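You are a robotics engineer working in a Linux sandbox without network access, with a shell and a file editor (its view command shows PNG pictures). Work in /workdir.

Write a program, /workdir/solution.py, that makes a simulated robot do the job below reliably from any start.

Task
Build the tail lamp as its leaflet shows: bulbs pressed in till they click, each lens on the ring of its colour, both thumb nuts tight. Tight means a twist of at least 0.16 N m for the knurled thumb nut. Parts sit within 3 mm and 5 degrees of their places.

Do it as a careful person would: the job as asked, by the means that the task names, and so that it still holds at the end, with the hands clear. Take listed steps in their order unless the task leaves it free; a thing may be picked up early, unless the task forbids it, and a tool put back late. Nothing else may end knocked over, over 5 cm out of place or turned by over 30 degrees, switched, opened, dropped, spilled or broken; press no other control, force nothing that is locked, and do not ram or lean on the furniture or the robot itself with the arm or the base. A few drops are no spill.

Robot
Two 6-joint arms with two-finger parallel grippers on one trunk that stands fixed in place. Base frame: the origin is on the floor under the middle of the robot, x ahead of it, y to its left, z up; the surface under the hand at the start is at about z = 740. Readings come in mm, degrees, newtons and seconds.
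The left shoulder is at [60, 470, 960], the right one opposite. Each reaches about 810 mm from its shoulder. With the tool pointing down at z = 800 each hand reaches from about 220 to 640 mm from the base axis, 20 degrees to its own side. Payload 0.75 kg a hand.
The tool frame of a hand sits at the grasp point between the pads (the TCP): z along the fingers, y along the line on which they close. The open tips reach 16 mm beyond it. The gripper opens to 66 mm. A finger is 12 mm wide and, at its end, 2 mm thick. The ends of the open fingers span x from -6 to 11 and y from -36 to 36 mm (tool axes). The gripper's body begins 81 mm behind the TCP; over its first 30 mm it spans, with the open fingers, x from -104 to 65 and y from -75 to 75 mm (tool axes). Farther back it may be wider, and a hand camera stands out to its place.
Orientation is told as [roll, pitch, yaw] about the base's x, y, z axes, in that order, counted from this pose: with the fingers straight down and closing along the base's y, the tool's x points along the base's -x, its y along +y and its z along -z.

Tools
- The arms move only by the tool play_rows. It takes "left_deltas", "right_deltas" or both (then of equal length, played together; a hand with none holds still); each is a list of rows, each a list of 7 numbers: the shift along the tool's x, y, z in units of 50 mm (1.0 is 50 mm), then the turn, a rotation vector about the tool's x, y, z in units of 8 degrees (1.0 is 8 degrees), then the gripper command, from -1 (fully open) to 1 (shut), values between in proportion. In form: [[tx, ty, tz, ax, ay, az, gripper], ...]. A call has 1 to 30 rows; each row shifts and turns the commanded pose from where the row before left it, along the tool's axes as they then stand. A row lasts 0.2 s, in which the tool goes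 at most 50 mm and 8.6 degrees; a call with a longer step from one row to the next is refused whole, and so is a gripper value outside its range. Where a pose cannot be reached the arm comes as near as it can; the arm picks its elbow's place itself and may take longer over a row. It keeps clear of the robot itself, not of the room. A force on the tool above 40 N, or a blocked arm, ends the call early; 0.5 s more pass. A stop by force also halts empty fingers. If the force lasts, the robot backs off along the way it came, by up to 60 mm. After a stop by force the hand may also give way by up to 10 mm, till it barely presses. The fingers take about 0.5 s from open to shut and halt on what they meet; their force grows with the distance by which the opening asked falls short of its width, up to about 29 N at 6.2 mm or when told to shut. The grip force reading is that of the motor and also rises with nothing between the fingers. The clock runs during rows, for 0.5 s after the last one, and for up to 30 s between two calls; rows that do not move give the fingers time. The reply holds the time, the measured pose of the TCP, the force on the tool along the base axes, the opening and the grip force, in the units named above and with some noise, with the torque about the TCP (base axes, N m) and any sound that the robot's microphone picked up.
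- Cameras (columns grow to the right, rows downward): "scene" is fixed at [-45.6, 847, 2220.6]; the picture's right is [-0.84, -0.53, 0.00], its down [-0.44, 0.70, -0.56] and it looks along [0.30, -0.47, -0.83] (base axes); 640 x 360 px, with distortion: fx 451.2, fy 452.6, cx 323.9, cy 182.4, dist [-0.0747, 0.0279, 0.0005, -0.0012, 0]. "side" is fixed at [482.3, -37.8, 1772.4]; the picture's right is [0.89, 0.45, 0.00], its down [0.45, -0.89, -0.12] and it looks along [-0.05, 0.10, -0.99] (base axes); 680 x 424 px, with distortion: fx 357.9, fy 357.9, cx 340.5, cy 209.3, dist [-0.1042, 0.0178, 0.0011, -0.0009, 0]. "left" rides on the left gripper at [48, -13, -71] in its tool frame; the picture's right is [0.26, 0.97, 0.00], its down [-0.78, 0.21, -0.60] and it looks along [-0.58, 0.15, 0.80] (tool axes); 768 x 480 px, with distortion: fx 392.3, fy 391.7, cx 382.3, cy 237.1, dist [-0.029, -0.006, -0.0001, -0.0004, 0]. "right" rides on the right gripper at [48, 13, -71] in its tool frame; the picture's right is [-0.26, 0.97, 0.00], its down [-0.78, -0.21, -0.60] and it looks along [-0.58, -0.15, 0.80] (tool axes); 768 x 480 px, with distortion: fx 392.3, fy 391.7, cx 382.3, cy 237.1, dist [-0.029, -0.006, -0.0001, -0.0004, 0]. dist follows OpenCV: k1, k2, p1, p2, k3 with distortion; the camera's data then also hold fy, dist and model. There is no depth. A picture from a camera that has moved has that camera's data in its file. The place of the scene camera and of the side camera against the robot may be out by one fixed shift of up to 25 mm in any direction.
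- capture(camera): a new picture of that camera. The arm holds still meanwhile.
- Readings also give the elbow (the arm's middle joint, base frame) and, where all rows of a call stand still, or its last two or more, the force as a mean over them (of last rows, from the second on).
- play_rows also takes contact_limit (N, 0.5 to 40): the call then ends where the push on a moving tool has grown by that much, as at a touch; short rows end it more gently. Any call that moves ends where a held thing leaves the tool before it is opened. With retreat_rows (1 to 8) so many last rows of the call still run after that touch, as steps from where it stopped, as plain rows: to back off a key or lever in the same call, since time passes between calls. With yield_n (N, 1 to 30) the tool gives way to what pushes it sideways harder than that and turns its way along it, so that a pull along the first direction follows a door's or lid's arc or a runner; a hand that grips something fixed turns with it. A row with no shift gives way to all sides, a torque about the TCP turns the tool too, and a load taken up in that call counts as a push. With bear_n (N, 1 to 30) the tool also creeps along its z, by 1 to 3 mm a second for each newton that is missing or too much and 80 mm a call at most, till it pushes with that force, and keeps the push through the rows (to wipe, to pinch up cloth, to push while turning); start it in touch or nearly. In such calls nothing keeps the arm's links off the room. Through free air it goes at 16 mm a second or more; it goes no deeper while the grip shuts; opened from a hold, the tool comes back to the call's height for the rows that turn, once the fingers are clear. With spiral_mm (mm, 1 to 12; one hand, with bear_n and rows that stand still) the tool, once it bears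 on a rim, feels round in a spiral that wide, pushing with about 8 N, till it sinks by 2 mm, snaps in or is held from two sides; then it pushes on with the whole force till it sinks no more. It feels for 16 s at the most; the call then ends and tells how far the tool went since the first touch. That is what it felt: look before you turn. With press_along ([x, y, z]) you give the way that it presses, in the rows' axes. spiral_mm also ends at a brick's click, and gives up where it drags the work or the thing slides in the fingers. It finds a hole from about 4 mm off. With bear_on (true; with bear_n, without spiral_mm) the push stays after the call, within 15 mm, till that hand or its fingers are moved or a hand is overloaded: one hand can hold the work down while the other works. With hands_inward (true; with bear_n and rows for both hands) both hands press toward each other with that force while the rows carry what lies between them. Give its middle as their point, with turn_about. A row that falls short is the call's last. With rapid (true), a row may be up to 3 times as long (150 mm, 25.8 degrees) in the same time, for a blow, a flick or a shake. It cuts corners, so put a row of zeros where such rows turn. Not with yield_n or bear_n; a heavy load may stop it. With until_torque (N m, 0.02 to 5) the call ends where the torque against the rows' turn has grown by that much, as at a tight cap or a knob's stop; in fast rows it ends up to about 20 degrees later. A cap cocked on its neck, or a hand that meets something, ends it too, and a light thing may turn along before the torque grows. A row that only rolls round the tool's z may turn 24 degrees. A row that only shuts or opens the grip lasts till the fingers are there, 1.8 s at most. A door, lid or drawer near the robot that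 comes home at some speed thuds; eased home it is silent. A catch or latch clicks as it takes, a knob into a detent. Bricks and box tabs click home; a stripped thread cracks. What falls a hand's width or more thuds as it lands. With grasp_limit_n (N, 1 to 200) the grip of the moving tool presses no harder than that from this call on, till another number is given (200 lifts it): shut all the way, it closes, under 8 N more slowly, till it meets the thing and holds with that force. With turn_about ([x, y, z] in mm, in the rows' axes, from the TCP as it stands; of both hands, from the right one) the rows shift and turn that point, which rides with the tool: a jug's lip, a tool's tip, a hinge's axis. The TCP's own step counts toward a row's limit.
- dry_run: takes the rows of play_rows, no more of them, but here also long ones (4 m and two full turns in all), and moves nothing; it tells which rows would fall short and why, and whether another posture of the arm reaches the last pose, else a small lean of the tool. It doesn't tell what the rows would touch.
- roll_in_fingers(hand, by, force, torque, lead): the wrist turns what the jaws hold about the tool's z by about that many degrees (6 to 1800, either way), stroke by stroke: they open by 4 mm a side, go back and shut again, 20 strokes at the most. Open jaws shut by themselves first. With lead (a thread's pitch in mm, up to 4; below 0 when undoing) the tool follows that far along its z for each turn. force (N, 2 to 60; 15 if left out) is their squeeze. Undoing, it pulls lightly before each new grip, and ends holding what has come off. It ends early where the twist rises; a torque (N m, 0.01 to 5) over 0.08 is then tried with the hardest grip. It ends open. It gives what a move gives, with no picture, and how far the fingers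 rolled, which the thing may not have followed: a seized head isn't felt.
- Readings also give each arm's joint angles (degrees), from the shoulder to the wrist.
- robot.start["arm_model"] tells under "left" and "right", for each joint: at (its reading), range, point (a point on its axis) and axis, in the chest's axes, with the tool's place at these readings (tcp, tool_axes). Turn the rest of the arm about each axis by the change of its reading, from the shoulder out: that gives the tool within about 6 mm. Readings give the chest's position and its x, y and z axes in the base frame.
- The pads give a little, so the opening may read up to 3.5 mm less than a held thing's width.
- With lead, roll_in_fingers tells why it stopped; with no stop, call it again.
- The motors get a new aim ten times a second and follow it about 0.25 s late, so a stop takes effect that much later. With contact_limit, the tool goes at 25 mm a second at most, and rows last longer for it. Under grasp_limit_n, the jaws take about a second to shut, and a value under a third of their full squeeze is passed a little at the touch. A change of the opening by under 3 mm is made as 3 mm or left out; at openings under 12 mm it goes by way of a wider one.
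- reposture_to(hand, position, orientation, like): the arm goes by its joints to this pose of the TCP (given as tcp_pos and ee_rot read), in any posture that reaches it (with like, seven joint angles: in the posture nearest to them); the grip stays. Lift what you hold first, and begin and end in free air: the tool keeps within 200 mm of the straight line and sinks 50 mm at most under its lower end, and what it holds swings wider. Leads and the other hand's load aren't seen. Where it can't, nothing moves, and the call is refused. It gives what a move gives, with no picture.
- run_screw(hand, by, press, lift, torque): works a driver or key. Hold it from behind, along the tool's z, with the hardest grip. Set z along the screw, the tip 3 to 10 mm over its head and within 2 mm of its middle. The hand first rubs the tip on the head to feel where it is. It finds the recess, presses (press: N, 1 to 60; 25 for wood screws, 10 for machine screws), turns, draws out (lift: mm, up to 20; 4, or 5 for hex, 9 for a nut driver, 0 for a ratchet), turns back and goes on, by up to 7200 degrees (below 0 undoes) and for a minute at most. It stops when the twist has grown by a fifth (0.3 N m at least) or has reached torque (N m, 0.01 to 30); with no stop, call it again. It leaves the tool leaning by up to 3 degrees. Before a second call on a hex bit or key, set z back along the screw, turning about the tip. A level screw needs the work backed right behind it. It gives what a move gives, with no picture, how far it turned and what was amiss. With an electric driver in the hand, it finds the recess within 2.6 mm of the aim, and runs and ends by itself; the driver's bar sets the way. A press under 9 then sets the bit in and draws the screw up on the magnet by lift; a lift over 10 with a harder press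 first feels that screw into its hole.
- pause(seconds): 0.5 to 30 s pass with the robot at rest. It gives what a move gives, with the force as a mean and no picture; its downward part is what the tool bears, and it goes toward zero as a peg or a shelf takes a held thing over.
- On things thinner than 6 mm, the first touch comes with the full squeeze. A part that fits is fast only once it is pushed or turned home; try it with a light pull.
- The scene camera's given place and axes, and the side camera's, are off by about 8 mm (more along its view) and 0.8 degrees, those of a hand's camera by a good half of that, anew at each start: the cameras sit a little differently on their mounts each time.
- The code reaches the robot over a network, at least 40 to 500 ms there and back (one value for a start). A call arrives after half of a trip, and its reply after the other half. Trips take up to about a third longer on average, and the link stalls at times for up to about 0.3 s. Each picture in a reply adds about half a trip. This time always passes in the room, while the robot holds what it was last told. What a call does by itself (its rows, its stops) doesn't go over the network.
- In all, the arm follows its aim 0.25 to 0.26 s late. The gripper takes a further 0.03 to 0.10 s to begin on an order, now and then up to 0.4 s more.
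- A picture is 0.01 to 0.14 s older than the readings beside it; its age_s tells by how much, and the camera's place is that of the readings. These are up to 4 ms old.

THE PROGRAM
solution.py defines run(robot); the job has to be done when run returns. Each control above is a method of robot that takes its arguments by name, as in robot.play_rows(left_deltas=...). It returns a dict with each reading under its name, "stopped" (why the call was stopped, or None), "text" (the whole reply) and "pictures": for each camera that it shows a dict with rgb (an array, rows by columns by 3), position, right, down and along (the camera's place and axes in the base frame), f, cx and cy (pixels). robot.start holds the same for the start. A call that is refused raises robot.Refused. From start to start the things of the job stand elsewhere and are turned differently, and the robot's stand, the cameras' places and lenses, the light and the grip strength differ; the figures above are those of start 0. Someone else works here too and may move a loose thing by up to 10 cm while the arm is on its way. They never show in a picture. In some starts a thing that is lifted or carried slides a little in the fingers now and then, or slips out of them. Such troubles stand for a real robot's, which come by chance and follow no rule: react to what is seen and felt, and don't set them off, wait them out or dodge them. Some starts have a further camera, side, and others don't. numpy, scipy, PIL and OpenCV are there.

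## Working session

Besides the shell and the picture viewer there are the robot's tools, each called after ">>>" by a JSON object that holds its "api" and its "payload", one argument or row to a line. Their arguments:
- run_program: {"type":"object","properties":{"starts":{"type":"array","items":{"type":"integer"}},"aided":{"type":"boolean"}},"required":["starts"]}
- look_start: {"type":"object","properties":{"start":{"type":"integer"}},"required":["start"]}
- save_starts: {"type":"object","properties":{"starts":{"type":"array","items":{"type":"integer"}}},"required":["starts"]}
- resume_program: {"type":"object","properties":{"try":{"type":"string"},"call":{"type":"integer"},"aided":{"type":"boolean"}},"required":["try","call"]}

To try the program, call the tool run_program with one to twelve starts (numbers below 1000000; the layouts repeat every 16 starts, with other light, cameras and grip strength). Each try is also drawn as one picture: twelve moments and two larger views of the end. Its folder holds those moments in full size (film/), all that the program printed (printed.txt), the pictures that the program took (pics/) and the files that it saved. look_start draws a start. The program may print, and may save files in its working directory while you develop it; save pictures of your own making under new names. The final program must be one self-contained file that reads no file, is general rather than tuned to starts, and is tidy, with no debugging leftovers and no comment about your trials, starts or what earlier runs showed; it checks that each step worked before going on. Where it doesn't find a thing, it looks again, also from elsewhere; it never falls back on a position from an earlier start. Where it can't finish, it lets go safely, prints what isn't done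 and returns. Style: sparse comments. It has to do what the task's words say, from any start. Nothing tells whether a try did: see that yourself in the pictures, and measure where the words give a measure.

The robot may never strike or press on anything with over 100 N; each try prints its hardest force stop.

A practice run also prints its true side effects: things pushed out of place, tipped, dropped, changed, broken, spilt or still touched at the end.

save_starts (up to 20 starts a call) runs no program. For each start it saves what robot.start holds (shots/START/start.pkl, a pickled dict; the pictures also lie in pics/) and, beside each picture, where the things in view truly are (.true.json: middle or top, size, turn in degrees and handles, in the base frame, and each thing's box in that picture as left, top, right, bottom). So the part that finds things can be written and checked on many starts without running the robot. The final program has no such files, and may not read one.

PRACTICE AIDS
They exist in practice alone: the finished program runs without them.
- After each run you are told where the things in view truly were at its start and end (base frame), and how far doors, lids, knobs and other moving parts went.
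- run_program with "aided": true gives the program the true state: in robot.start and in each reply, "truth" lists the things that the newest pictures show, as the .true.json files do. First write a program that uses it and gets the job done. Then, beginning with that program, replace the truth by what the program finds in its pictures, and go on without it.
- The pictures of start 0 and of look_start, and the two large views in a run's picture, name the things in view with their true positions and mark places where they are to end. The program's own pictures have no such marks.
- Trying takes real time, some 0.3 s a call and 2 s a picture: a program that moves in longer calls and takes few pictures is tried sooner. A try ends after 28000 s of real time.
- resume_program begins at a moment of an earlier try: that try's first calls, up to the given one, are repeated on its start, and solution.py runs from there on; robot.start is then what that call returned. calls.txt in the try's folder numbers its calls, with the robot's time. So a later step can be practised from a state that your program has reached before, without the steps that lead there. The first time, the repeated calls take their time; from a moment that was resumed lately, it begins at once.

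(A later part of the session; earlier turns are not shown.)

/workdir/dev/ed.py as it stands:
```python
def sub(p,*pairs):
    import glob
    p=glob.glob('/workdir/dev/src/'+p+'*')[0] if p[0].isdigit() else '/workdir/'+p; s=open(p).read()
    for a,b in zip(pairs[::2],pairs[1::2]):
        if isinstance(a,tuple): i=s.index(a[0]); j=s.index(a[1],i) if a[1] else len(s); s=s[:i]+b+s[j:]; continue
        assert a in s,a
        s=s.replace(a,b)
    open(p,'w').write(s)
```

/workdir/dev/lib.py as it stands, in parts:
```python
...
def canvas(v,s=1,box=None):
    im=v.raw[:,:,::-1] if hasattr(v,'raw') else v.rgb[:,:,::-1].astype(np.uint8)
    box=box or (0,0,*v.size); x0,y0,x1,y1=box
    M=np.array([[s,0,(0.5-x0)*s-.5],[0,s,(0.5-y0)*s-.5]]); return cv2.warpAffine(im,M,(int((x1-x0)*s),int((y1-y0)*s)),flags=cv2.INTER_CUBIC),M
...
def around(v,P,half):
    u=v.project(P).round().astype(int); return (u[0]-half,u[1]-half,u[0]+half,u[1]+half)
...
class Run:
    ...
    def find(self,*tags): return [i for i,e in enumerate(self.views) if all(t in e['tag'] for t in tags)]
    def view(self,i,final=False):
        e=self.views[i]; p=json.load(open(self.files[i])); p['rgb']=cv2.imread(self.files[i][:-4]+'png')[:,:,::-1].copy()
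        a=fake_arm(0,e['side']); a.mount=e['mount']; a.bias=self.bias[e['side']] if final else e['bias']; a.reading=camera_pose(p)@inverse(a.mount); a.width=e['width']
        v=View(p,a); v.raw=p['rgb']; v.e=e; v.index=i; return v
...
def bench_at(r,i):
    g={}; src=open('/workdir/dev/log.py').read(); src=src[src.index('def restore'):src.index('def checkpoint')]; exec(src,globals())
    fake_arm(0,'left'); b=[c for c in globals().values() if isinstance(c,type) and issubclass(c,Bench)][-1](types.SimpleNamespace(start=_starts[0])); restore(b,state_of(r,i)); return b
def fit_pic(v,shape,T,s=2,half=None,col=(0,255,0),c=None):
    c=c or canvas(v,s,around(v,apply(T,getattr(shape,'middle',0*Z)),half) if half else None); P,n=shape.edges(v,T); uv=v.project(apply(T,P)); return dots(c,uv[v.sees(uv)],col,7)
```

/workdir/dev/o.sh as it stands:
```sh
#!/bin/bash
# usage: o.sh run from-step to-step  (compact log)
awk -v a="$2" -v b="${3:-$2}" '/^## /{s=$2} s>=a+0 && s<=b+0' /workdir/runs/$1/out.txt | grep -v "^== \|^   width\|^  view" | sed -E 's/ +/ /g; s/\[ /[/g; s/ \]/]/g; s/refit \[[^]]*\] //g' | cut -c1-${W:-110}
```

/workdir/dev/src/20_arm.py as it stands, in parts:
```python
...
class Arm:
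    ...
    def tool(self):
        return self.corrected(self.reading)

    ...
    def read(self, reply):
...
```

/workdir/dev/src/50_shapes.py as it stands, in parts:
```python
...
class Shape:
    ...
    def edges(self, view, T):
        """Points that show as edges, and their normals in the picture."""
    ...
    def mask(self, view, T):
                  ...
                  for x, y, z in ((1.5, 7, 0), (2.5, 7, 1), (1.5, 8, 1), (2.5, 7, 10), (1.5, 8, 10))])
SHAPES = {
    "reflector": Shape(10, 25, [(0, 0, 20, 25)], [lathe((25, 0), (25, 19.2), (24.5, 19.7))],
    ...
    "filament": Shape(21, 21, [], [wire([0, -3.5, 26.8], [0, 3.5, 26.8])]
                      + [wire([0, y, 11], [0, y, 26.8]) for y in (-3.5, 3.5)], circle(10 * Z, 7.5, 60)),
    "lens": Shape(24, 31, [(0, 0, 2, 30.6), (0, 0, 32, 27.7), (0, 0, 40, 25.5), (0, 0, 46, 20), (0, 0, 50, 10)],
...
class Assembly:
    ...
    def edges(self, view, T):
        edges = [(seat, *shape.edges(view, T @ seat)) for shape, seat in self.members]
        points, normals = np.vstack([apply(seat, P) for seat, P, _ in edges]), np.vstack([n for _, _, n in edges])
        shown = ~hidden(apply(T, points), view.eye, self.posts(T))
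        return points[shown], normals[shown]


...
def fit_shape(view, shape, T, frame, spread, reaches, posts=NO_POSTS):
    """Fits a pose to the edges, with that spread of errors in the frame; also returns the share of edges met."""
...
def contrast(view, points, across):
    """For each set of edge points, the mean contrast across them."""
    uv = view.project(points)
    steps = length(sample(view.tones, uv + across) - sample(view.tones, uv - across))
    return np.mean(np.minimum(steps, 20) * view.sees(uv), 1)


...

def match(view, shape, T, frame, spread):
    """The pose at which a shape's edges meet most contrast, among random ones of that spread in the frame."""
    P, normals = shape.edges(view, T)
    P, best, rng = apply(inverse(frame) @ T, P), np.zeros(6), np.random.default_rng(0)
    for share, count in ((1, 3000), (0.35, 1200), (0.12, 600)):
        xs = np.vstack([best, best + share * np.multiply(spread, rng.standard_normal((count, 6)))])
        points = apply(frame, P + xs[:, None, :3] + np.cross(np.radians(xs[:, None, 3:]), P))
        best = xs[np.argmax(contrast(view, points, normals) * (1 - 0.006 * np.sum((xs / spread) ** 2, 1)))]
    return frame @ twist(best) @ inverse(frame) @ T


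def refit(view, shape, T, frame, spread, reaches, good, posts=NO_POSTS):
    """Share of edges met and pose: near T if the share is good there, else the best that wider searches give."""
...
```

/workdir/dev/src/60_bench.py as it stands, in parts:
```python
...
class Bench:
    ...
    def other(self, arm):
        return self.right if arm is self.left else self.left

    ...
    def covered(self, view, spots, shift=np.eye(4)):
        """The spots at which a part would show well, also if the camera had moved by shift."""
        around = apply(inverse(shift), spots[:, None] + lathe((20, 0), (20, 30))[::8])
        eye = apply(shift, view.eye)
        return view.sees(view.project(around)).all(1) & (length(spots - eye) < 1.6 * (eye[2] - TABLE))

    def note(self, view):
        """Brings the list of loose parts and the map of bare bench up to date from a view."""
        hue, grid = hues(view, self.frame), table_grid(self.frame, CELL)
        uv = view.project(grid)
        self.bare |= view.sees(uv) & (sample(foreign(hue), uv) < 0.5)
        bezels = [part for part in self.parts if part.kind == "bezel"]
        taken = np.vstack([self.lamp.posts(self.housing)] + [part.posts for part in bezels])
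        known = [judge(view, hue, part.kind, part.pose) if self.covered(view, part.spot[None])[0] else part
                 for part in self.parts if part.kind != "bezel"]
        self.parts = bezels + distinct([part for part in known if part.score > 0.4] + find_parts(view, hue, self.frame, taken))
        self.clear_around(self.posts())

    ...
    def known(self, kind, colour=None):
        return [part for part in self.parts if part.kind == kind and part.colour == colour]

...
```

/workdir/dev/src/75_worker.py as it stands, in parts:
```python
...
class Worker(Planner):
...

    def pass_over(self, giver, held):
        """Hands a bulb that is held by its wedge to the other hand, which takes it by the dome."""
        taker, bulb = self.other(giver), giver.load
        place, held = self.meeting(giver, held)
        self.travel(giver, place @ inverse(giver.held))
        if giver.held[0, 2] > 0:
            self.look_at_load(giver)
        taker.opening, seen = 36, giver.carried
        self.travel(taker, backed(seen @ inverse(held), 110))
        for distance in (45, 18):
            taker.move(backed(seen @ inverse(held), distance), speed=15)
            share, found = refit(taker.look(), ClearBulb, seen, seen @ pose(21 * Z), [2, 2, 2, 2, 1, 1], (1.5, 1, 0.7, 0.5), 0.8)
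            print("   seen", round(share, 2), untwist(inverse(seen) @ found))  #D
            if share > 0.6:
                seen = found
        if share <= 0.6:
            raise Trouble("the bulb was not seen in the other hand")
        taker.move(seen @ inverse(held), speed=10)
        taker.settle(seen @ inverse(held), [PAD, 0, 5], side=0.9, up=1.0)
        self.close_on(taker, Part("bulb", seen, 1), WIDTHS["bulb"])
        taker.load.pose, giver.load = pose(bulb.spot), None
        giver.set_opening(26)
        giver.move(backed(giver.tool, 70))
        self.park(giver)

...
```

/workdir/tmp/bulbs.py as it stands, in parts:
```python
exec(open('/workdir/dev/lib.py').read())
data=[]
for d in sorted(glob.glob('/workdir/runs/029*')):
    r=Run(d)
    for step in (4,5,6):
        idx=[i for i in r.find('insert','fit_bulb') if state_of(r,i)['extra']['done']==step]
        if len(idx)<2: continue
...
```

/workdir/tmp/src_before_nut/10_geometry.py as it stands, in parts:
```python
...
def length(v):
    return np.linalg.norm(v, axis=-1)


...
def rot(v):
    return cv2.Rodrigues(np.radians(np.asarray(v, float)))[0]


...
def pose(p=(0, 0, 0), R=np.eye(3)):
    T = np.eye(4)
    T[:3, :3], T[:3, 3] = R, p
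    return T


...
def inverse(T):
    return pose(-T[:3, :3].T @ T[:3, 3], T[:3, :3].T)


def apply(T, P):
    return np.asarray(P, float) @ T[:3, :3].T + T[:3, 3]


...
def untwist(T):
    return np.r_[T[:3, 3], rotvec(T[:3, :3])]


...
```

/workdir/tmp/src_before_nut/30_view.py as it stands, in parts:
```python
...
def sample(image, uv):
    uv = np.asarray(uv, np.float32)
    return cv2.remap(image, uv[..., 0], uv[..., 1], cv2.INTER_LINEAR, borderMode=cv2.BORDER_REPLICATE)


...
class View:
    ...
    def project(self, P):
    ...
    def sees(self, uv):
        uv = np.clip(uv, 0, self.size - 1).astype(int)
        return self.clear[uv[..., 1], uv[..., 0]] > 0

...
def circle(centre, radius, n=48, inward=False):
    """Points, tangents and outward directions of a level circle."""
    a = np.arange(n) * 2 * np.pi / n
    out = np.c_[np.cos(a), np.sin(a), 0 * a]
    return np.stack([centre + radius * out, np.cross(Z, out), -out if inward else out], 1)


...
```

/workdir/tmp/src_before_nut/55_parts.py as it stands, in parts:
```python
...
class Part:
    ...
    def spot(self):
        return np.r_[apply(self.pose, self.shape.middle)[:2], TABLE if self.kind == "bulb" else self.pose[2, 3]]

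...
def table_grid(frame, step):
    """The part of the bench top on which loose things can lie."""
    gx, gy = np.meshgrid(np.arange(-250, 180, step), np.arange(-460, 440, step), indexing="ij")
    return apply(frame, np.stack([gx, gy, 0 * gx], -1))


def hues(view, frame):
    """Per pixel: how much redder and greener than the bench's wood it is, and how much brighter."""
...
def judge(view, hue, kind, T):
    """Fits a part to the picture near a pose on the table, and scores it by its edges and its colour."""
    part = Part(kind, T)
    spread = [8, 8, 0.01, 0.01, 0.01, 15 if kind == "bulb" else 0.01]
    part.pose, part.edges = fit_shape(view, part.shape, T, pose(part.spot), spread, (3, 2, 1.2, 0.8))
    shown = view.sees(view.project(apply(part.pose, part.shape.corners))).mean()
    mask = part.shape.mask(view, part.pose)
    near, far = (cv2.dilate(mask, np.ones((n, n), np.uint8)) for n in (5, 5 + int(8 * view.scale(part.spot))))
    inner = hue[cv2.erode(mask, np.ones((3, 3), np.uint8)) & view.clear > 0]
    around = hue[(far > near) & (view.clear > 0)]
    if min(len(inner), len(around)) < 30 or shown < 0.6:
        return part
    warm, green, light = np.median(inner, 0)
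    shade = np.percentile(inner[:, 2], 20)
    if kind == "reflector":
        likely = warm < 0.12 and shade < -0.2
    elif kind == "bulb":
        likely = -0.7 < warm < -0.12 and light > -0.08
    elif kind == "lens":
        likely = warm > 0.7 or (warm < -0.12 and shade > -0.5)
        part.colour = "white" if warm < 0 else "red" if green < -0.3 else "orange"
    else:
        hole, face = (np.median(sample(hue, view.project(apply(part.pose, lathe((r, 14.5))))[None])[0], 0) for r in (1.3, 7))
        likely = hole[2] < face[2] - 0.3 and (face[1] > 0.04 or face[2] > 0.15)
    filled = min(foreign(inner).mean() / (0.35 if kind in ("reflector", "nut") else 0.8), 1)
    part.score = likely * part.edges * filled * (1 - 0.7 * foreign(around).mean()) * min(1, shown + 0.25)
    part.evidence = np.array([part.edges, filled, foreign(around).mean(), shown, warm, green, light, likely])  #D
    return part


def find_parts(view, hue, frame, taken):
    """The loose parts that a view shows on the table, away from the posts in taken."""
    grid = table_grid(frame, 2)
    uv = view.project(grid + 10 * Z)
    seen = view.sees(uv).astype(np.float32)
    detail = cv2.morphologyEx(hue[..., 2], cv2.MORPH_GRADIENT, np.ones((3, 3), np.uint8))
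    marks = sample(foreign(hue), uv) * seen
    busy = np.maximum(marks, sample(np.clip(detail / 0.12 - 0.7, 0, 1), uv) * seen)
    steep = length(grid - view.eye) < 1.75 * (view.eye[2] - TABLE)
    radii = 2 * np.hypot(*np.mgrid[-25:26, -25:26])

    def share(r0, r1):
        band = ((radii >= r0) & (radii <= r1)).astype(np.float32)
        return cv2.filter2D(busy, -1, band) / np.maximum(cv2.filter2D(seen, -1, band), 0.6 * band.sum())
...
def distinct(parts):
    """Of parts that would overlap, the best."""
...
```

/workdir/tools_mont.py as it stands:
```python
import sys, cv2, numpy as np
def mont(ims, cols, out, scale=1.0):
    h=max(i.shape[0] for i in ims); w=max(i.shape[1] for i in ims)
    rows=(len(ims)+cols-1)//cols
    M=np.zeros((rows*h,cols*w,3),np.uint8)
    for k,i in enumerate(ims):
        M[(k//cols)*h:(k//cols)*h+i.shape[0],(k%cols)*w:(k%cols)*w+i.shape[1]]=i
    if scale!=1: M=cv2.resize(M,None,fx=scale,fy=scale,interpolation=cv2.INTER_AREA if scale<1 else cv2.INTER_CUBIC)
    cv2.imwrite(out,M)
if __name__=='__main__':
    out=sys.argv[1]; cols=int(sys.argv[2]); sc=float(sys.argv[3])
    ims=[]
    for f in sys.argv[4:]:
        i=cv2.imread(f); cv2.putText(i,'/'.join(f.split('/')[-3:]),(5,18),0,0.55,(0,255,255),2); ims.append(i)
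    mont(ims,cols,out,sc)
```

View /workdir/tmp/a.png

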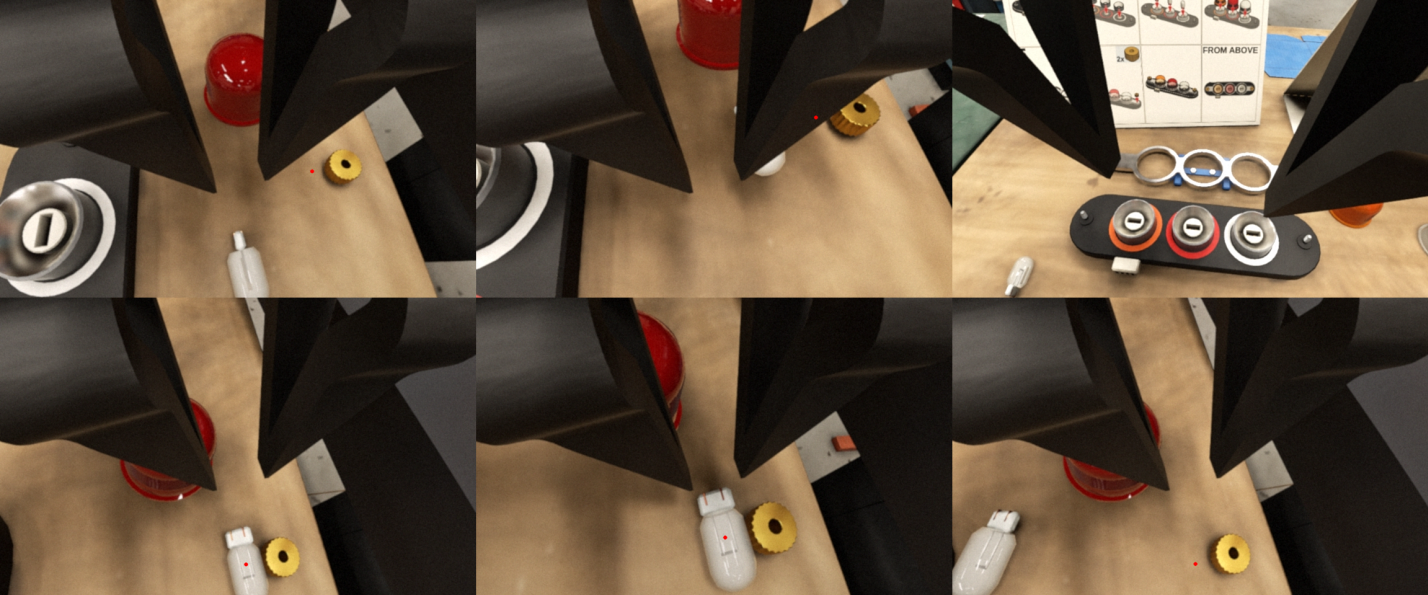

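```bash
cd /workdir && cp -r dev/src tmp/src_029 && cat > tmp/e.py <<'E'
exec(open('/workdir/dev/ed.py').read())
sub('50','''for y in (-3.5, 3.5)], circle(10 * Z, 7.5, 60)),''','''for y in (-3.5, 3.5)], np.vstack([circle(10 * Z, 7.5, 60), PINCH])),''',
'''SHAPES = {''','''PINCH = np.array([[[side * 1.2, y, 10], side * Y, side * X] for side in (-1, 1) for y in np.linspace(-6.5, 6.5, 27)])
SHAPES = {''',
'''def match(''','''def spin(view, shape, T, turns):
    """The pose, turned about its own axis, at which a shape's edges meet most contrast."""
    def strength(T):
        P, normals = shape.edges(view, T)
        return contrast(view, apply(T, P)[None], normals)[0]
    return max((T @ pose(R=rot(Z * turn)) for turn in turns), key=strength)


def fit_spin(view, T):
    """Corrects the turn about its axis of a bulb that is seen from close by."""
    T = spin(view, ClearBulb, T, range(-44, 45, 2))
    return fit_shape(view, ClearBulb, T, T @ pose(21 * Z), [0.5, 0.5, 0.5, 1, 1, 4], (0.5, 0.4))[0]


def match(''')
sub('55','''    part.pose, part.edges = fit_shape(view, part.shape, T, pose(part.spot), spread, (3, 2, 1.2, 0.8))
''','''    part.pose, part.edges = fit_shape(view, part.shape, T, pose(part.spot), spread, (3, 2, 1.2, 0.8))
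    if kind == "bulb" and part.edges > 0.45:
        T = spin(view, part.shape, part.pose, range(0, 180, 15))
        part.pose, part.edges = fit_shape(view, part.shape, T, pose(part.spot), spread, (1.2, 0.8))
''',
'''def find_parts(view, hue, frame, taken):
    """The loose parts that a view shows on the table, away from the posts in taken."""
    grid = table_grid(frame, 2)
    uv = view.project(grid + 10 * Z)
    seen = view.sees(uv).astype(np.float32)
''','''def find_parts(view, hue, frame, taken, besides=()):
    """The loose parts that a view shows on the table, away from the posts in taken and besides some that are known."""
    grid = table_grid(frame, 2)
    uv = view.project(grid + 10 * Z)
    seen = view.sees(uv).astype(np.float32)
    for part in besides:
        seen *= 1 - sample(cv2.dilate(part.shape.mask(view, part.pose), np.ones((7, 7), np.uint8)), uv)
''')
sub('60','''        self.parts = bezels + distinct([part for part in known if part.score > 0.4] + find_parts(view, hue, self.frame, taken))
''','''        parts = distinct([part for part in known if part.score > 0.4] + find_parts(view, hue, self.frame, taken))
        self.parts = bezels + distinct(parts + find_parts(view, hue, self.frame, taken, parts))
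''')
E
python tmp/e.py; cat > tmp/t.py <<'E'
exec(open('/workdir/dev/lib.py').read())
import io,contextlib
def roll(T): return round(np.degrees(np.arctan(T[2,0]/T[2,1])))
for d in sorted(glob.glob('/workdir/runs/029*')):
    r=Run(d); out=[]; out2=[]
    for i in r.find('take','fit_bulb'):
        v=r.view(i); b=bench_at(r,i); p=min(b.known('bulb'),key=lambda p:length((p.spot-v.tool[:3,3])[:2])); s=judge(v,hues(v,b.frame),'bulb',p.pose); out.append(f"{roll(s.pose)}/{s.edges:.2f}")
    for i in r.find('pass_over'):
        if r.views[i]['tag'][0]!='pass_over': continue
        v=r.view(i); b=bench_at(r,i); g=b.other(getattr(b,v.e['side'])); seen=g.carried
        with contextlib.redirect_stdout(io.StringIO()): s,F=refit(v,ClearBulb,seen,seen@pose(21*Z),[2,2,2,2,1,1],(1.5,1,.7,.5),0.8)
        out2.append(f"{s:.2f}/{untwist(inverse(seen)@fit_spin(v,F))[5]:.0f}")
    print(r.start,*out,'|',*out2)
r=Run('029_start59')
for i in range(76,137):
    if 'sweep' not in r.views[i]['tag']: continue
    v=r.view(i); b=bench_at(r,i)
    if b.covered(v,np.array([[246.6,-29,740]]))[0]: b.note(v); print(i,[(round(p.score,2),p.spot[:2].round(),roll(p.pose)) for p in b.known('bulb')],len(b.known('nut')))
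E
python tmp/t.py | sed 's/np.float64//g'
```

```text
48 0/0.97 0/0.97 -15/0.92 -15/0.96 0/0.94 0/0.94 0/0.21 15/0.96 0/0.90 0/0.83 | 0.78/0 0.78/1 0.78/-2 0.78/-2 0.81/-2 0.79/-2
49 0/0.98 0/0.97 0/0.96 0/0.95 0/0.98 0/0.99 30/0.59 0/0.65 0/0.62 0/0.67 0/0.69 0/0.67 | 0.71/4 0.76/-0 0.80/1 0.82/1 0.82/0 0.80/1
50 0/0.92 0/0.82 0/0.99 0/0.99 0/0.95 0/0.99 0/0.35 0/0.30 0/0.21 15/0.48 0/0.28 | 0.80/-2 0.79/-6 0.78/-1 0.79/-1 0.75/-1 0.79/-0
52 0/0.96 0/0.97 0/0.96 0/0.96 0/0.91 0/0.98 | 0.82/-1 0.84/1 0.82/-1 0.82/-1 0.80/-0 0.82/-1
53 0/0.95 0/0.92 0/0.94 0/0.96 0/0.92 0/0.92 | 0.83/-0 0.83/1 0.82/0 0.86/1 0.80/3 0.81/3
56 0/0.95 0/0.99 0/0.97 0/0.94 0/0.93 0/0.91 15/0.90 15/0.84 | 0.83/1 0.80/-1 0.78/-2 0.80/-2 0.79/-1 0.80/-1
57 0/0.91 0/0.96 0/0.97 0/0.98 0/0.97 0/0.90 -15/0.92 -15/0.92 | 0.76/-1 0.78/0 0.78/-2 0.75/0 0.82/0 0.82/-0
59 0/0.98 0/0.03 0/0.93 0/0.92 15/0.97 15/0.99 0/0.72 0/0.90 -60/0.95 -45/0.81 -60/0.93 -90/0.88 -30/0.55 75/0.56 0/0.21 | 0.78/2 0.80/-0 0.73/-0 0.75/-2
60 0/0.00 0/0.94 0/0.80 60/0.75 0/0.69 -30/0.96 -30/0.92 0/0.38 0/0.27 0/0.28 0/0.18 | 0.78/-1 0.80/-0 0.78/-3 0.78/-0 0.81/2 0.81/0
61 0/0.90 0/0.89 0/0.28 0/0.80 0/0.81 0/0.80 | 0.78/-0 0.78/2 0.58/1 0.61/-1 0.75/0 0.74/4
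62 0/0.97 0/0.87 0/0.98 0/0.98 0/0.31 15/0.99 0/0.96 0/0.95 | 0.76/-2 0.80/-2 0.77/1 0.77/-2 0.80/1 0.85/1
63 0/0.95 0/0.96 0/0.94 0/0.88 15/0.86 15/0.88 | 0.78/23 0.80/-0 0.80/-3 0.80/-1 0.81/1 0.80/-2
77 [((0.86), array([247., -30.]), -60)] 2
78 [((0.87), array([247., -29.]), -60)] 2
95 [((0.78), array([246., -29.]), -60)] 2
104 [((0.72), array([246., -29.]), -60)] 2
107 [((0.6), array([248., -29.]), 45)] 2
113 [] 2
120 [] 2
124 [] 2
126 [((0.78), array([246., -28.]), -60)] 2
136 [((0.92), array([247., -29.]), -60)] 2
```

```bash
cd /workdir && W=110 dev/o.sh 029_start61 5 5 | head -9;  W=110 dev/o.sh 029_start49 6 6 | head -30; cat > tmp/t.py <<'E'
exec(open('/workdir/dev/lib.py').read())
ims=[]
r=Run('029_start61'); idx=[i for i in r.find('pass_over') if r.views[i]['tag'][0]=='pass_over']
for i in (idx[1],idx[2],idx[3]):
    v=r.view(i); b=bench_at(r,i); g=b.other(getattr(b,v.e['side'])); seen=g.carried
    s,F=refit(v,ClearBulb,seen,seen@pose(21*Z),[2,2,2,2,1,1],(1.5,1,.7,.5),0.8); c=canvas(v,1.6,around(v,apply(F,21*Z),100)); fit_pic(v,ClearBulb,F,c=c); ims.append(c[0][::-1,::-1].copy())
r=Run('029_start49'); idx=r.find('take','fit_bulb')
for i in (idx[6],idx[7],idx[11]):
    v=r.view(i); b=bench_at(r,i); p=min(b.known('bulb'),key=lambda p:length((p.spot-v.tool[:3,3])[:2])); s=judge(v,hues(v,b.frame),'bulb',p.pose); c=canvas(v,1.6,around(v,apply(s.pose,21*Z),100)); fit_pic(v,s.shape,s.pose,c=c); ims.append(c[0][::-1,::-1].copy())
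mont(ims,6,'tmp/a.png',0.8)
E
python tmp/t.py
```

```text
## 5 middle bulb
 plans [(1.9, 1.0), (1.9, 0.95)]
 spot bulb None 0.0 0.88 [-0.6 0.16 0.]
 spot bulb None 0.0 0.82 [0.2 0.01 0.]
 grasp error [0.24 0.22 -0.21 0.13 0.02 0.11] [0.6 -0.3 1.8]
 meeting 26.539724855837186 86.18209294310222 [330. 0. 960.] [-0.87 0. 0.5]
 in hand 0.93 [0.13 1.04 -0.43 -0.08 -0.05 -0.]
 seen 0.64 [-1. 0.53 -0.69 -0.68 0.58 0.03]
 seen 0.67 [0.1 0.15 -0.18 0.66 -0.62 0.1]
## 6 right bulb
 plans [(-29.2, 0.94)]
 relay 4.597571220982012 ['right', array([382.12, -334.74, 759.41]), array([278.26, 11.76, 759.41])]
 spot bulb None 0.97 0.97 [0.22 0.1 0.]
 spot bulb None 0.99 0.99 [-0.26 -0.12 0.]
 grasp error [-0.14 -0.1 0.25 -0.1 0.15 -0.23] [0.2 0.8 1.7]
 in hand 0.88 [0.03 1.38 0.06 0.08 0.13 0.07]
 down [0.71 -0.01 1.55 0.27 -0.11 -0.2] [-0.4 0.2 0.9]
 down [0.51 -0.28 0.25 0.17 -0.11 -0.12] [-1.9 -4.5 3.]
 spot bulb None 0.0 0.66 [-0.18 2.8 0.]
 spot bulb None 0.0 0.66 [0.1 0.14 0.]
 grasp error [-5.46 -0.41 -10.89 0.5 0.11 -0.13] [-3.8 8.2 16.2]
!! trouble: the fingers did not get round the bulb
 lamp 0.93 [0.15 -0.08 0.3 0.01 -0.03 0.07]
 plans [(5.5, 0.94)]
 spot bulb None 0.0 0.64 [0.47 -0.1 0.]
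 spot bulb None 0.0 0.65 [-0.19 -0.09 0.]
 grasp error [-5.91 -0.79 -10.67 0.37 0.21 -0.39] [0.4 5.5 18.3]
!! trouble: the fingers did not get round the bulb
 lamp 0.94 [-0.3 0.01 0.45 0.02 -0.03 -0.04]
 plans [(5.5, 0.94)]
 spot bulb None 0.0 0.7 [-0.09 -0.02 0.]
 spot bulb None 0.0 0.67 [-0.15 -0.05 0.]
 grasp error [-1.03 1.98 -1.71 1.72 0.61 -0.16] [0.9 -0.9 1.8]
 meeting 29.94356301404773 77.51821194035124 [330. 0. 960.] [0.43 -0.75 0.5]
 in hand 0.81 [-0.43 -1.65 -0.48 -2.26 0.83 -1.78]
 seen 0.86 [-0.29 1.98 -0.04 0.89 -0.18 -0.16]
 seen 0.85 [0.16 0.14 -0.11 0.25 -0.04 0.03]
 in hand 0.97 [-0.48 -0.48 0.38 -0.66 -0.42 0.1]
 lamp 0.8 [0.27 0.06 0.37 0.03 -0.02 0.05]
   refit [0.29, 0.78, 0.77, 0.77]   refit [0.56, 0.57, 0.58, 0.47]   refit [0.61, 0.61, 0.61, 0.42]
```

View /workdir/tmp/a.png

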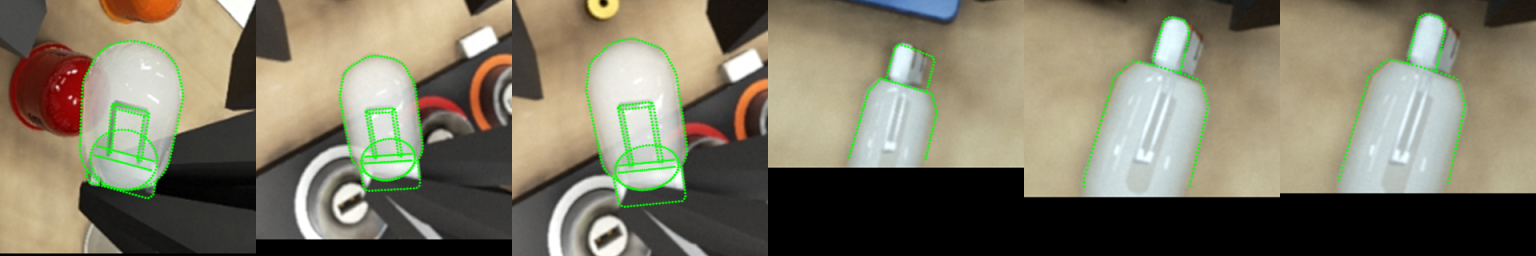

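```bash
cd /workdir && wc -l dev/src/*.py && cat dev/src/10_*.py dev/src/20_*.py
```

```text
  119 dev/src/10_geometry.py
  232 dev/src/20_arm.py
  101 dev/src/30_view.py
   60 dev/src/40_housing.py
  213 dev/src/50_shapes.py
  156 dev/src/55_parts.py
  283 dev/src/60_bench.py
  173 dev/src/70_skills.py
  315 dev/src/75_worker.py
  287 dev/src/80_job.py
 1939 total
"""Builds the tail lamp: reflectors, bulbs, lenses, bezel, thumb nuts. Units are mm, degrees and newtons."""
import contextlib
import itertools

import cv2
import numpy as np

X, Y, Z = np.eye(3)
DOWN = np.diag([-1.0, 1.0, -1.0])


class Trouble(Exception):
    """A step did not work."""


def unit(v):
    v = np.asarray(v, float)
    return v / (np.linalg.norm(v, axis=-1, keepdims=True) + 1e-12)


def length(v):
    return np.linalg.norm(v, axis=-1)


def wrap(a, period=360.0):
    return (a + period / 2) % period - period / 2


def heading(v):
    return np.degrees(np.arctan2(v[1], v[0]))


def angle(u, v):
    return np.degrees(np.arccos(np.clip(unit(u) @ unit(v), -1, 1)))


def rot(v):
    return cv2.Rodrigues(np.radians(np.asarray(v, float)))[0]


def rotvec(R):
    s = np.array([R[2, 1] - R[1, 2], R[0, 2] - R[2, 0], R[1, 0] - R[0, 1]]) / 2
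    c = (np.trace(R) - 1) / 2
    if c < -0.9:
        return np.degrees(cv2.Rodrigues(R)[0].ravel())
    return np.degrees(unit(s) * np.arctan2(length(s), c))


def pose(p=(0, 0, 0), R=np.eye(3)):
    T = np.eye(4)
    T[:3, :3], T[:3, 3] = R, p
    return T


def flat_pose(p, yaw=0.0):
    return pose(p, rot(Z * yaw))


def inverse(T):
    return pose(-T[:3, :3].T @ T[:3, 3], T[:3, :3].T)


def apply(T, P):
    return np.asarray(P, float) @ T[:3, :3].T + T[:3, 3]


def twist(x):
    return pose(x[:3], rot(x[3:6]))


def untwist(T):
    return np.r_[T[:3, 3], rotvec(T[:3, :3])]


def shifted(T, d):
    return pose(T[:3, 3] + d, T[:3, :3])


def turned(T, v, about):
    R = rot(v)
    return pose(about + R @ (T[:3, 3] - about), R @ T[:3, :3])


def between(A, B, s):
    w = rotvec(A[:3, :3].T @ B[:3, :3])
    return pose(A[:3, 3] + s * (B[:3, 3] - A[:3, 3]), A[:3, :3] @ rot(w * s))


def hand_axes(yaw, lean=0.0):
    """Fingers down and closing across the heading yaw; a positive lean lowers the camera's side."""
    return rot(Z * yaw) @ rot(-Y * lean) @ DOWN


def outside(sideways, above):
    """Distance from an upright prism, given the distances from its side and from its top."""
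    return np.where((sideways > 0) & (above > 0), np.hypot(sideways, above), np.maximum(sideways, above))


def best(options):
    """Of tuples that begin with a quality, the best."""
    return max(options, key=lambda option: option[0], default=(-99.0, None))


def jacobian(f, x, r):
    return np.stack([(f(x + 0.01 * e) - r) / 0.01 for e in np.eye(len(x))], 1)


def solve(f, x, spread, soft=None, rounds=3):
    """Gauss-Newton with a prior of that spread around zero; returns the solution and its information."""
    x, stiffness = np.array(x, float), 1 / np.square(spread)
    for _ in range(rounds):
        r = f(x)
        J = jacobian(f, x, r)
        w = np.ones(len(r)) if soft is None else 1 / (1 + (r / soft) ** 2)
        H = J.T @ (J * w[:, None]) + np.diag(stiffness)
        x -= np.linalg.solve(H, J.T @ (w * r) + stiffness * x)
    return x, H


UPPER_ARM, FOREARM, HAND, KINK = 305.9, 300.0, 199.75, 11.25
FULL_OPENING = 66.0
STIFFNESS = np.array([3.0, 4.4, 4.0, 1.05, 1.6, 0.5])
BULK = np.array([[0, 87, -88, 2], [0, -87, -88, 2], [49, 0, -89, 14], [-92, 0, -112, 26], [0, 33, 0, 9], [0, -33, 0, 9]])


class Arm:
    """One arm. Poses are true ones: the readings, corrected by the calibration in bias."""

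    def __init__(self, robot, side):
        self.robot, self.side = robot, side
        self.mirror = -1 if side == "left" else 1
        start = robot.start
        self.shoulder = np.add(start["arm_model"][side]["point"][1], np.round(start["chest position"]))
        self.bias, self.trim = np.zeros(18), np.zeros((2, 6))
        self.opening = FULL_OPENING
        self.load, self.held = None, None
        self.heard = ""
        self.read(start)
        self.mount = inverse(self.reading) @ camera_pose(start["pictures"][side])
        self.resync()

    def links(self, q):
        m = self.mirror
        R = rot(Z * m * q[0])
        elbow = self.shoulder + UPPER_ARM * (R @ rot(Y * (q[1] + KINK)))[:, 2]
        R = R @ rot(Y * (q[1] + q[2]))
        wrist = elbow + FOREARM * R[:, 2]
        R = R @ rot(Z * m * q[3]) @ rot(Y * q[4]) @ rot(Z * m * q[5])
        return elbow, wrist, pose(wrist + HAND * R[:, 2], R)

    def forward(self, q):
        return self.links(q)[2]

    def joints(self, T):
        """Joint angles for a pose, elbow up; a pose out of reach gives the stretched arm."""
        m = self.mirror
        w = T[:3, 3] - HAND * T[:3, 2] - self.shoulder
        d = np.clip(length(w), 50, UPPER_ARM + FOREARM - 0.01)
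        lift = np.degrees(np.arccos((UPPER_ARM ** 2 + d * d - FOREARM ** 2) / (2 * UPPER_ARM * d)))
        bend = np.degrees(np.arccos((d * d - UPPER_ARM ** 2 - FOREARM ** 2) / (2 * UPPER_ARM * FOREARM)))
        slope = angle(w, Z) - lift
        E = (rot(Z * heading(w)) @ rot(Y * (slope + bend))).T @ T[:3, :3]
        return np.array([m * heading(w), slope - KINK, bend + KINK, m * heading(E[:, 2]), angle(E[:, 2], Z),
                         m * heading([-E[2, 0], E[2, 1]])])

    def stand(self, bias):
        return pose(self.shoulder) @ twist(bias[12:]) @ pose(-self.shoulder)

    def corrected(self, reading, bias=None):
        bias = self.bias if bias is None else bias
        q = self.joints(reading)
        return self.stand(bias) @ self.forward(q + bias[:6]) @ inverse(self.forward(q)) @ reading

    def motors(self, T):
        return self.joints(inverse(self.stand(self.bias)) @ T) - self.bias[:6]

    def camera(self, bias=None):
        return self.mount @ twist((self.bias if bias is None else bias)[6:12])

    @property
    def tool(self):
        return self.corrected(self.reading)

    @property
    def carried(self):
        return self.tool @ self.held

    def ease(self, T):
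        """Degrees by which a pose stays inside the well-behaved range of the joints and off the robot's body."""
        q = self.motors(T)
        x, _, z = apply(self.forward(q), BULK[:, :3]).T
        return min(100 - abs(q[0]), 67 - q[1], q[2] - 27, 156 - q[2], 110 - abs(q[3]), q[4] - 16, 120 - q[4],
                   168 - abs(q[5]), np.min(outside(x - 171, z - 841) - BULK[:, 3]) - 8)

    def read(self, reply):
        roll, pitch, yaw = reply[self.side + "_ee_rot"]
        self.reading = pose(reply[self.side + "_tcp_pos"], rot(Z * yaw) @ rot(Y * pitch) @ rot(X * roll) @ DOWN)
        self.force = np.array(reply.get(self.side + "_mean force", reply[self.side + "_force"]))
        self.torque = np.array(reply[self.side + "_ft_torque"])
        self.width = reply[self.side + "_width"]
        self.stopped = reply.get("stopped")
        self.heard += reply.get("text", "")

    def dead_band(self):
        """How far each joint's aim has to run ahead before it moves down or up."""
        load = length((self.reading[:3, 3] - HAND * self.reading[:3, 2] - self.shoulder)[:2]) / 550
        middle, half = np.array([[0, 0.6 - 1.6 * load, 0.2, 0, -0.15, 0], [0.1, 0.5 + 0.33 * load, 0.4, 0.11, 0.16, 0.1]])
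        return self.trim + [middle - half, middle + half]

    def slack_aim(self):
        return self.forward(self.joints(self.reading) + self.dead_band().mean(0))

    def resync(self):
        self.aim = self.slack_aim()

    def relax(self):
        self.play(self.rows([self.slack_aim()]))

    def rows(self, aims):
        rows = []
        for goal in aims:
            step = untwist(inverse(self.aim) @ goal)
            n = int(max(length(step[:3]) / 48, length(step[3:]) / 8.3)) + 1
            for aim in [between(self.aim, goal, (i + 1) / n) for i in range(n)]:
                step = untwist(inverse(self.aim) @ aim)
                rows.append([*(step[:3] / 50).tolist(), *(step[3:] / 8).tolist(), self.grip])
                self.aim = aim
        return rows

    @property
    def grip(self):
        return float(np.clip(1 - 2 * self.opening / FULL_OPENING, -1, 1))

    def still(self, n=1):
        return [[0.0] * 6 + [self.grip]] * n

    def play(self, rows, **options):
        for i in range(0, len(rows), 30):
            self.read(self.robot.play_rows(**{self.side + "_deltas": rows[i:i + 30]}, **options))
            if self.stopped:
                self.resync()
                raise Trouble(f"the {self.side} arm was stopped: {self.stopped}")

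    def set_opening(self, opening, **options):
        self.opening = opening
        self.play(self.still(3), **options)

    def way(self, start, goal, speed, by_joints=False):
        """Joint angles row by row, along a straight line or straight in the joints."""
        step = untwist(inverse(start) @ goal)
        first, last = self.motors(start), self.motors(goal)
        n = int(max(length(step[:3]), 4.5 * length(step[3:]), 3.5 * np.abs(last - first).max()) / speed) + 1
        shares = np.arange(1, n + 1) / n
        if n > 3:
            shares = 0.6 * shares + 0.4 * shares ** 2 * (3 - 2 * shares)
        return [first + s * (last - first) if by_joints else self.motors(between(start, goal, s)) for s in shares]

    def course(self, goals, speed, by_joints=False):
        """Rows through the goals, with each joint's aim ahead of it by its dead band; also each joint's last step."""
        before = q = self.joints(self.reading)
        low, high = self.dead_band()
        aims, lead = [], np.clip(self.joints(self.aim) - q, low, high)
        for start, goal in zip([self.tool, *goals], goals):
            for motors in self.way(start, goal, speed, by_joints):
                lead = np.where(motors - q > 0.08, high, np.where(motors - q < -0.08, low, lead))
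                before, q = np.where(np.abs(motors - q) > 0.08, q, before), motors
                aims.append(self.forward(q + lead))
        return self.rows(aims) + self.still(), q - before

    def move(self, *goals, speed=30.0, by_joints=False, learn=True):
        rows, moved = self.course(goals, speed, by_joints)
        self.play(rows)
        if length(self.tool[:3, 3] - goals[-1][:3, 3]) > 25:
            self.resync()
            raise Trouble(f"the {self.side} arm did not get there")
        if learn:
            self.learn_band(moved)

    def learn_band(self, moved):
        slack, band = self.joints(self.aim) - self.joints(self.reading), self.dead_band()
        up, down = moved > 0.08, moved < -0.08
        surprise = np.clip(slack - np.where(up, band[1], np.where(down, band[0], np.clip(slack, *band))), -0.6, 0.6)
        self.trim = np.clip(self.trim + surprise * np.where([up, down], 0.3, 0.5), -3, 3)

    def error(self, goal, point):
        tool = self.tool
        return np.r_[apply(goal, point) - apply(tool, point), rotvec(goal[:3, :3] @ tool[:3, :3].T)]

    def effects(self, point):
        """Shift of a point on the tool, and the tool's turn, for one degree of each joint."""
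        q = self.joints(self.reading) + self.bias[:6]
        here = self.forward(q)

        def change(dq):
            T = self.forward(q + dq)
            return np.r_[apply(T, point) - apply(here, point), rotvec(T[:3, :3] @ here[:3, :3].T)]
        return jacobian(change, np.zeros(6), np.zeros(6))

    def settle(self, goal, point, side=0.5, up=1.5, turn=1.5, tries=8):
        """Brings a point that rides with the tool to its place, leaving small errors to the lightest joints."""
        scale = np.array([side, side, up, turn, turn, turn])
        for _ in range(tries):
            e = self.error(goal, point) / scale
            if max(length(e[:2]), abs(e[2]), length(e[3:])) < 1 or length(self.force) > 12:
                break
            q, J = self.joints(self.reading), self.effects(point) / scale[:, None]
            spread = np.array([0.3, 0.3, 0.6, 1.5, 1.5, 1.5]) * max(1.0, length(e[:3] * scale[:3]) / 2)
            dq = solve(lambda dq: J @ dq - e, np.zeros(6), spread, rounds=1)[0]
            idle = np.abs(dq) < [0.06, 0.15, 0.12, 0.06, 0.06, 0.1]
            dq = solve(lambda dq: J @ dq - e, np.zeros(6), np.where(idle, 1e-3, spread), rounds=1)[0]
            low, high = self.dead_band()
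            lead = np.where(idle, (low + high) / 2, np.where(dq > 0, high, low))
            self.play(self.rows([self.forward(q + dq + lead)]) + self.still())
            self.learn_band(dq)

    def bear(self, goal, point, force):
        """Stays at the goal and pushes straight down through a point on the tool."""
        J = self.effects(point)
        give = np.degrees(-force * J[2] / 1000) / STIFFNESS
        low, high = self.dead_band()
        lead = np.where(give > 0.1, high, np.where(give < -0.1, low, (low + high) / 2))
        aim = self.forward(self.motors(goal) + give + lead)
        self.play(self.rows([between(self.aim, aim, 0.5), aim]) + self.still(2))

    @property
    def roll(self):
        return self.mirror * self.joints(self.aim)[5]

    def roll_to(self, roll, step=22, **options):
        """Turns the last joint alone; tells whether the twist stopped it."""
        by = roll - self.roll
        n = int(abs(by) / step) + 1
        self.aim = self.aim @ pose(R=rot(Z * by))
        try:
            self.play([[0.0] * 5 + [float(by / n / 8), self.grip]] * n + self.still(), **options)
        except Trouble:
            if "torque" not in self.stopped:
                raise
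        return bool(self.stopped)

    def look(self):
        picture = self.robot.capture(camera=self.side)["pictures"][self.side]
        self.reading = camera_pose(picture) @ inverse(self.mount)
        return View(picture, self)

    def viewpoint(self, target, distance, axes, pixel=(382, 110)):
        """The tool pose that shows the target at about that pixel."""
        ray = unit([(pixel[0] - 382) / 392, (pixel[1] - 237) / 392, 1])
        return pose(target - axes @ apply(self.camera(), ray * distance), axes)
```

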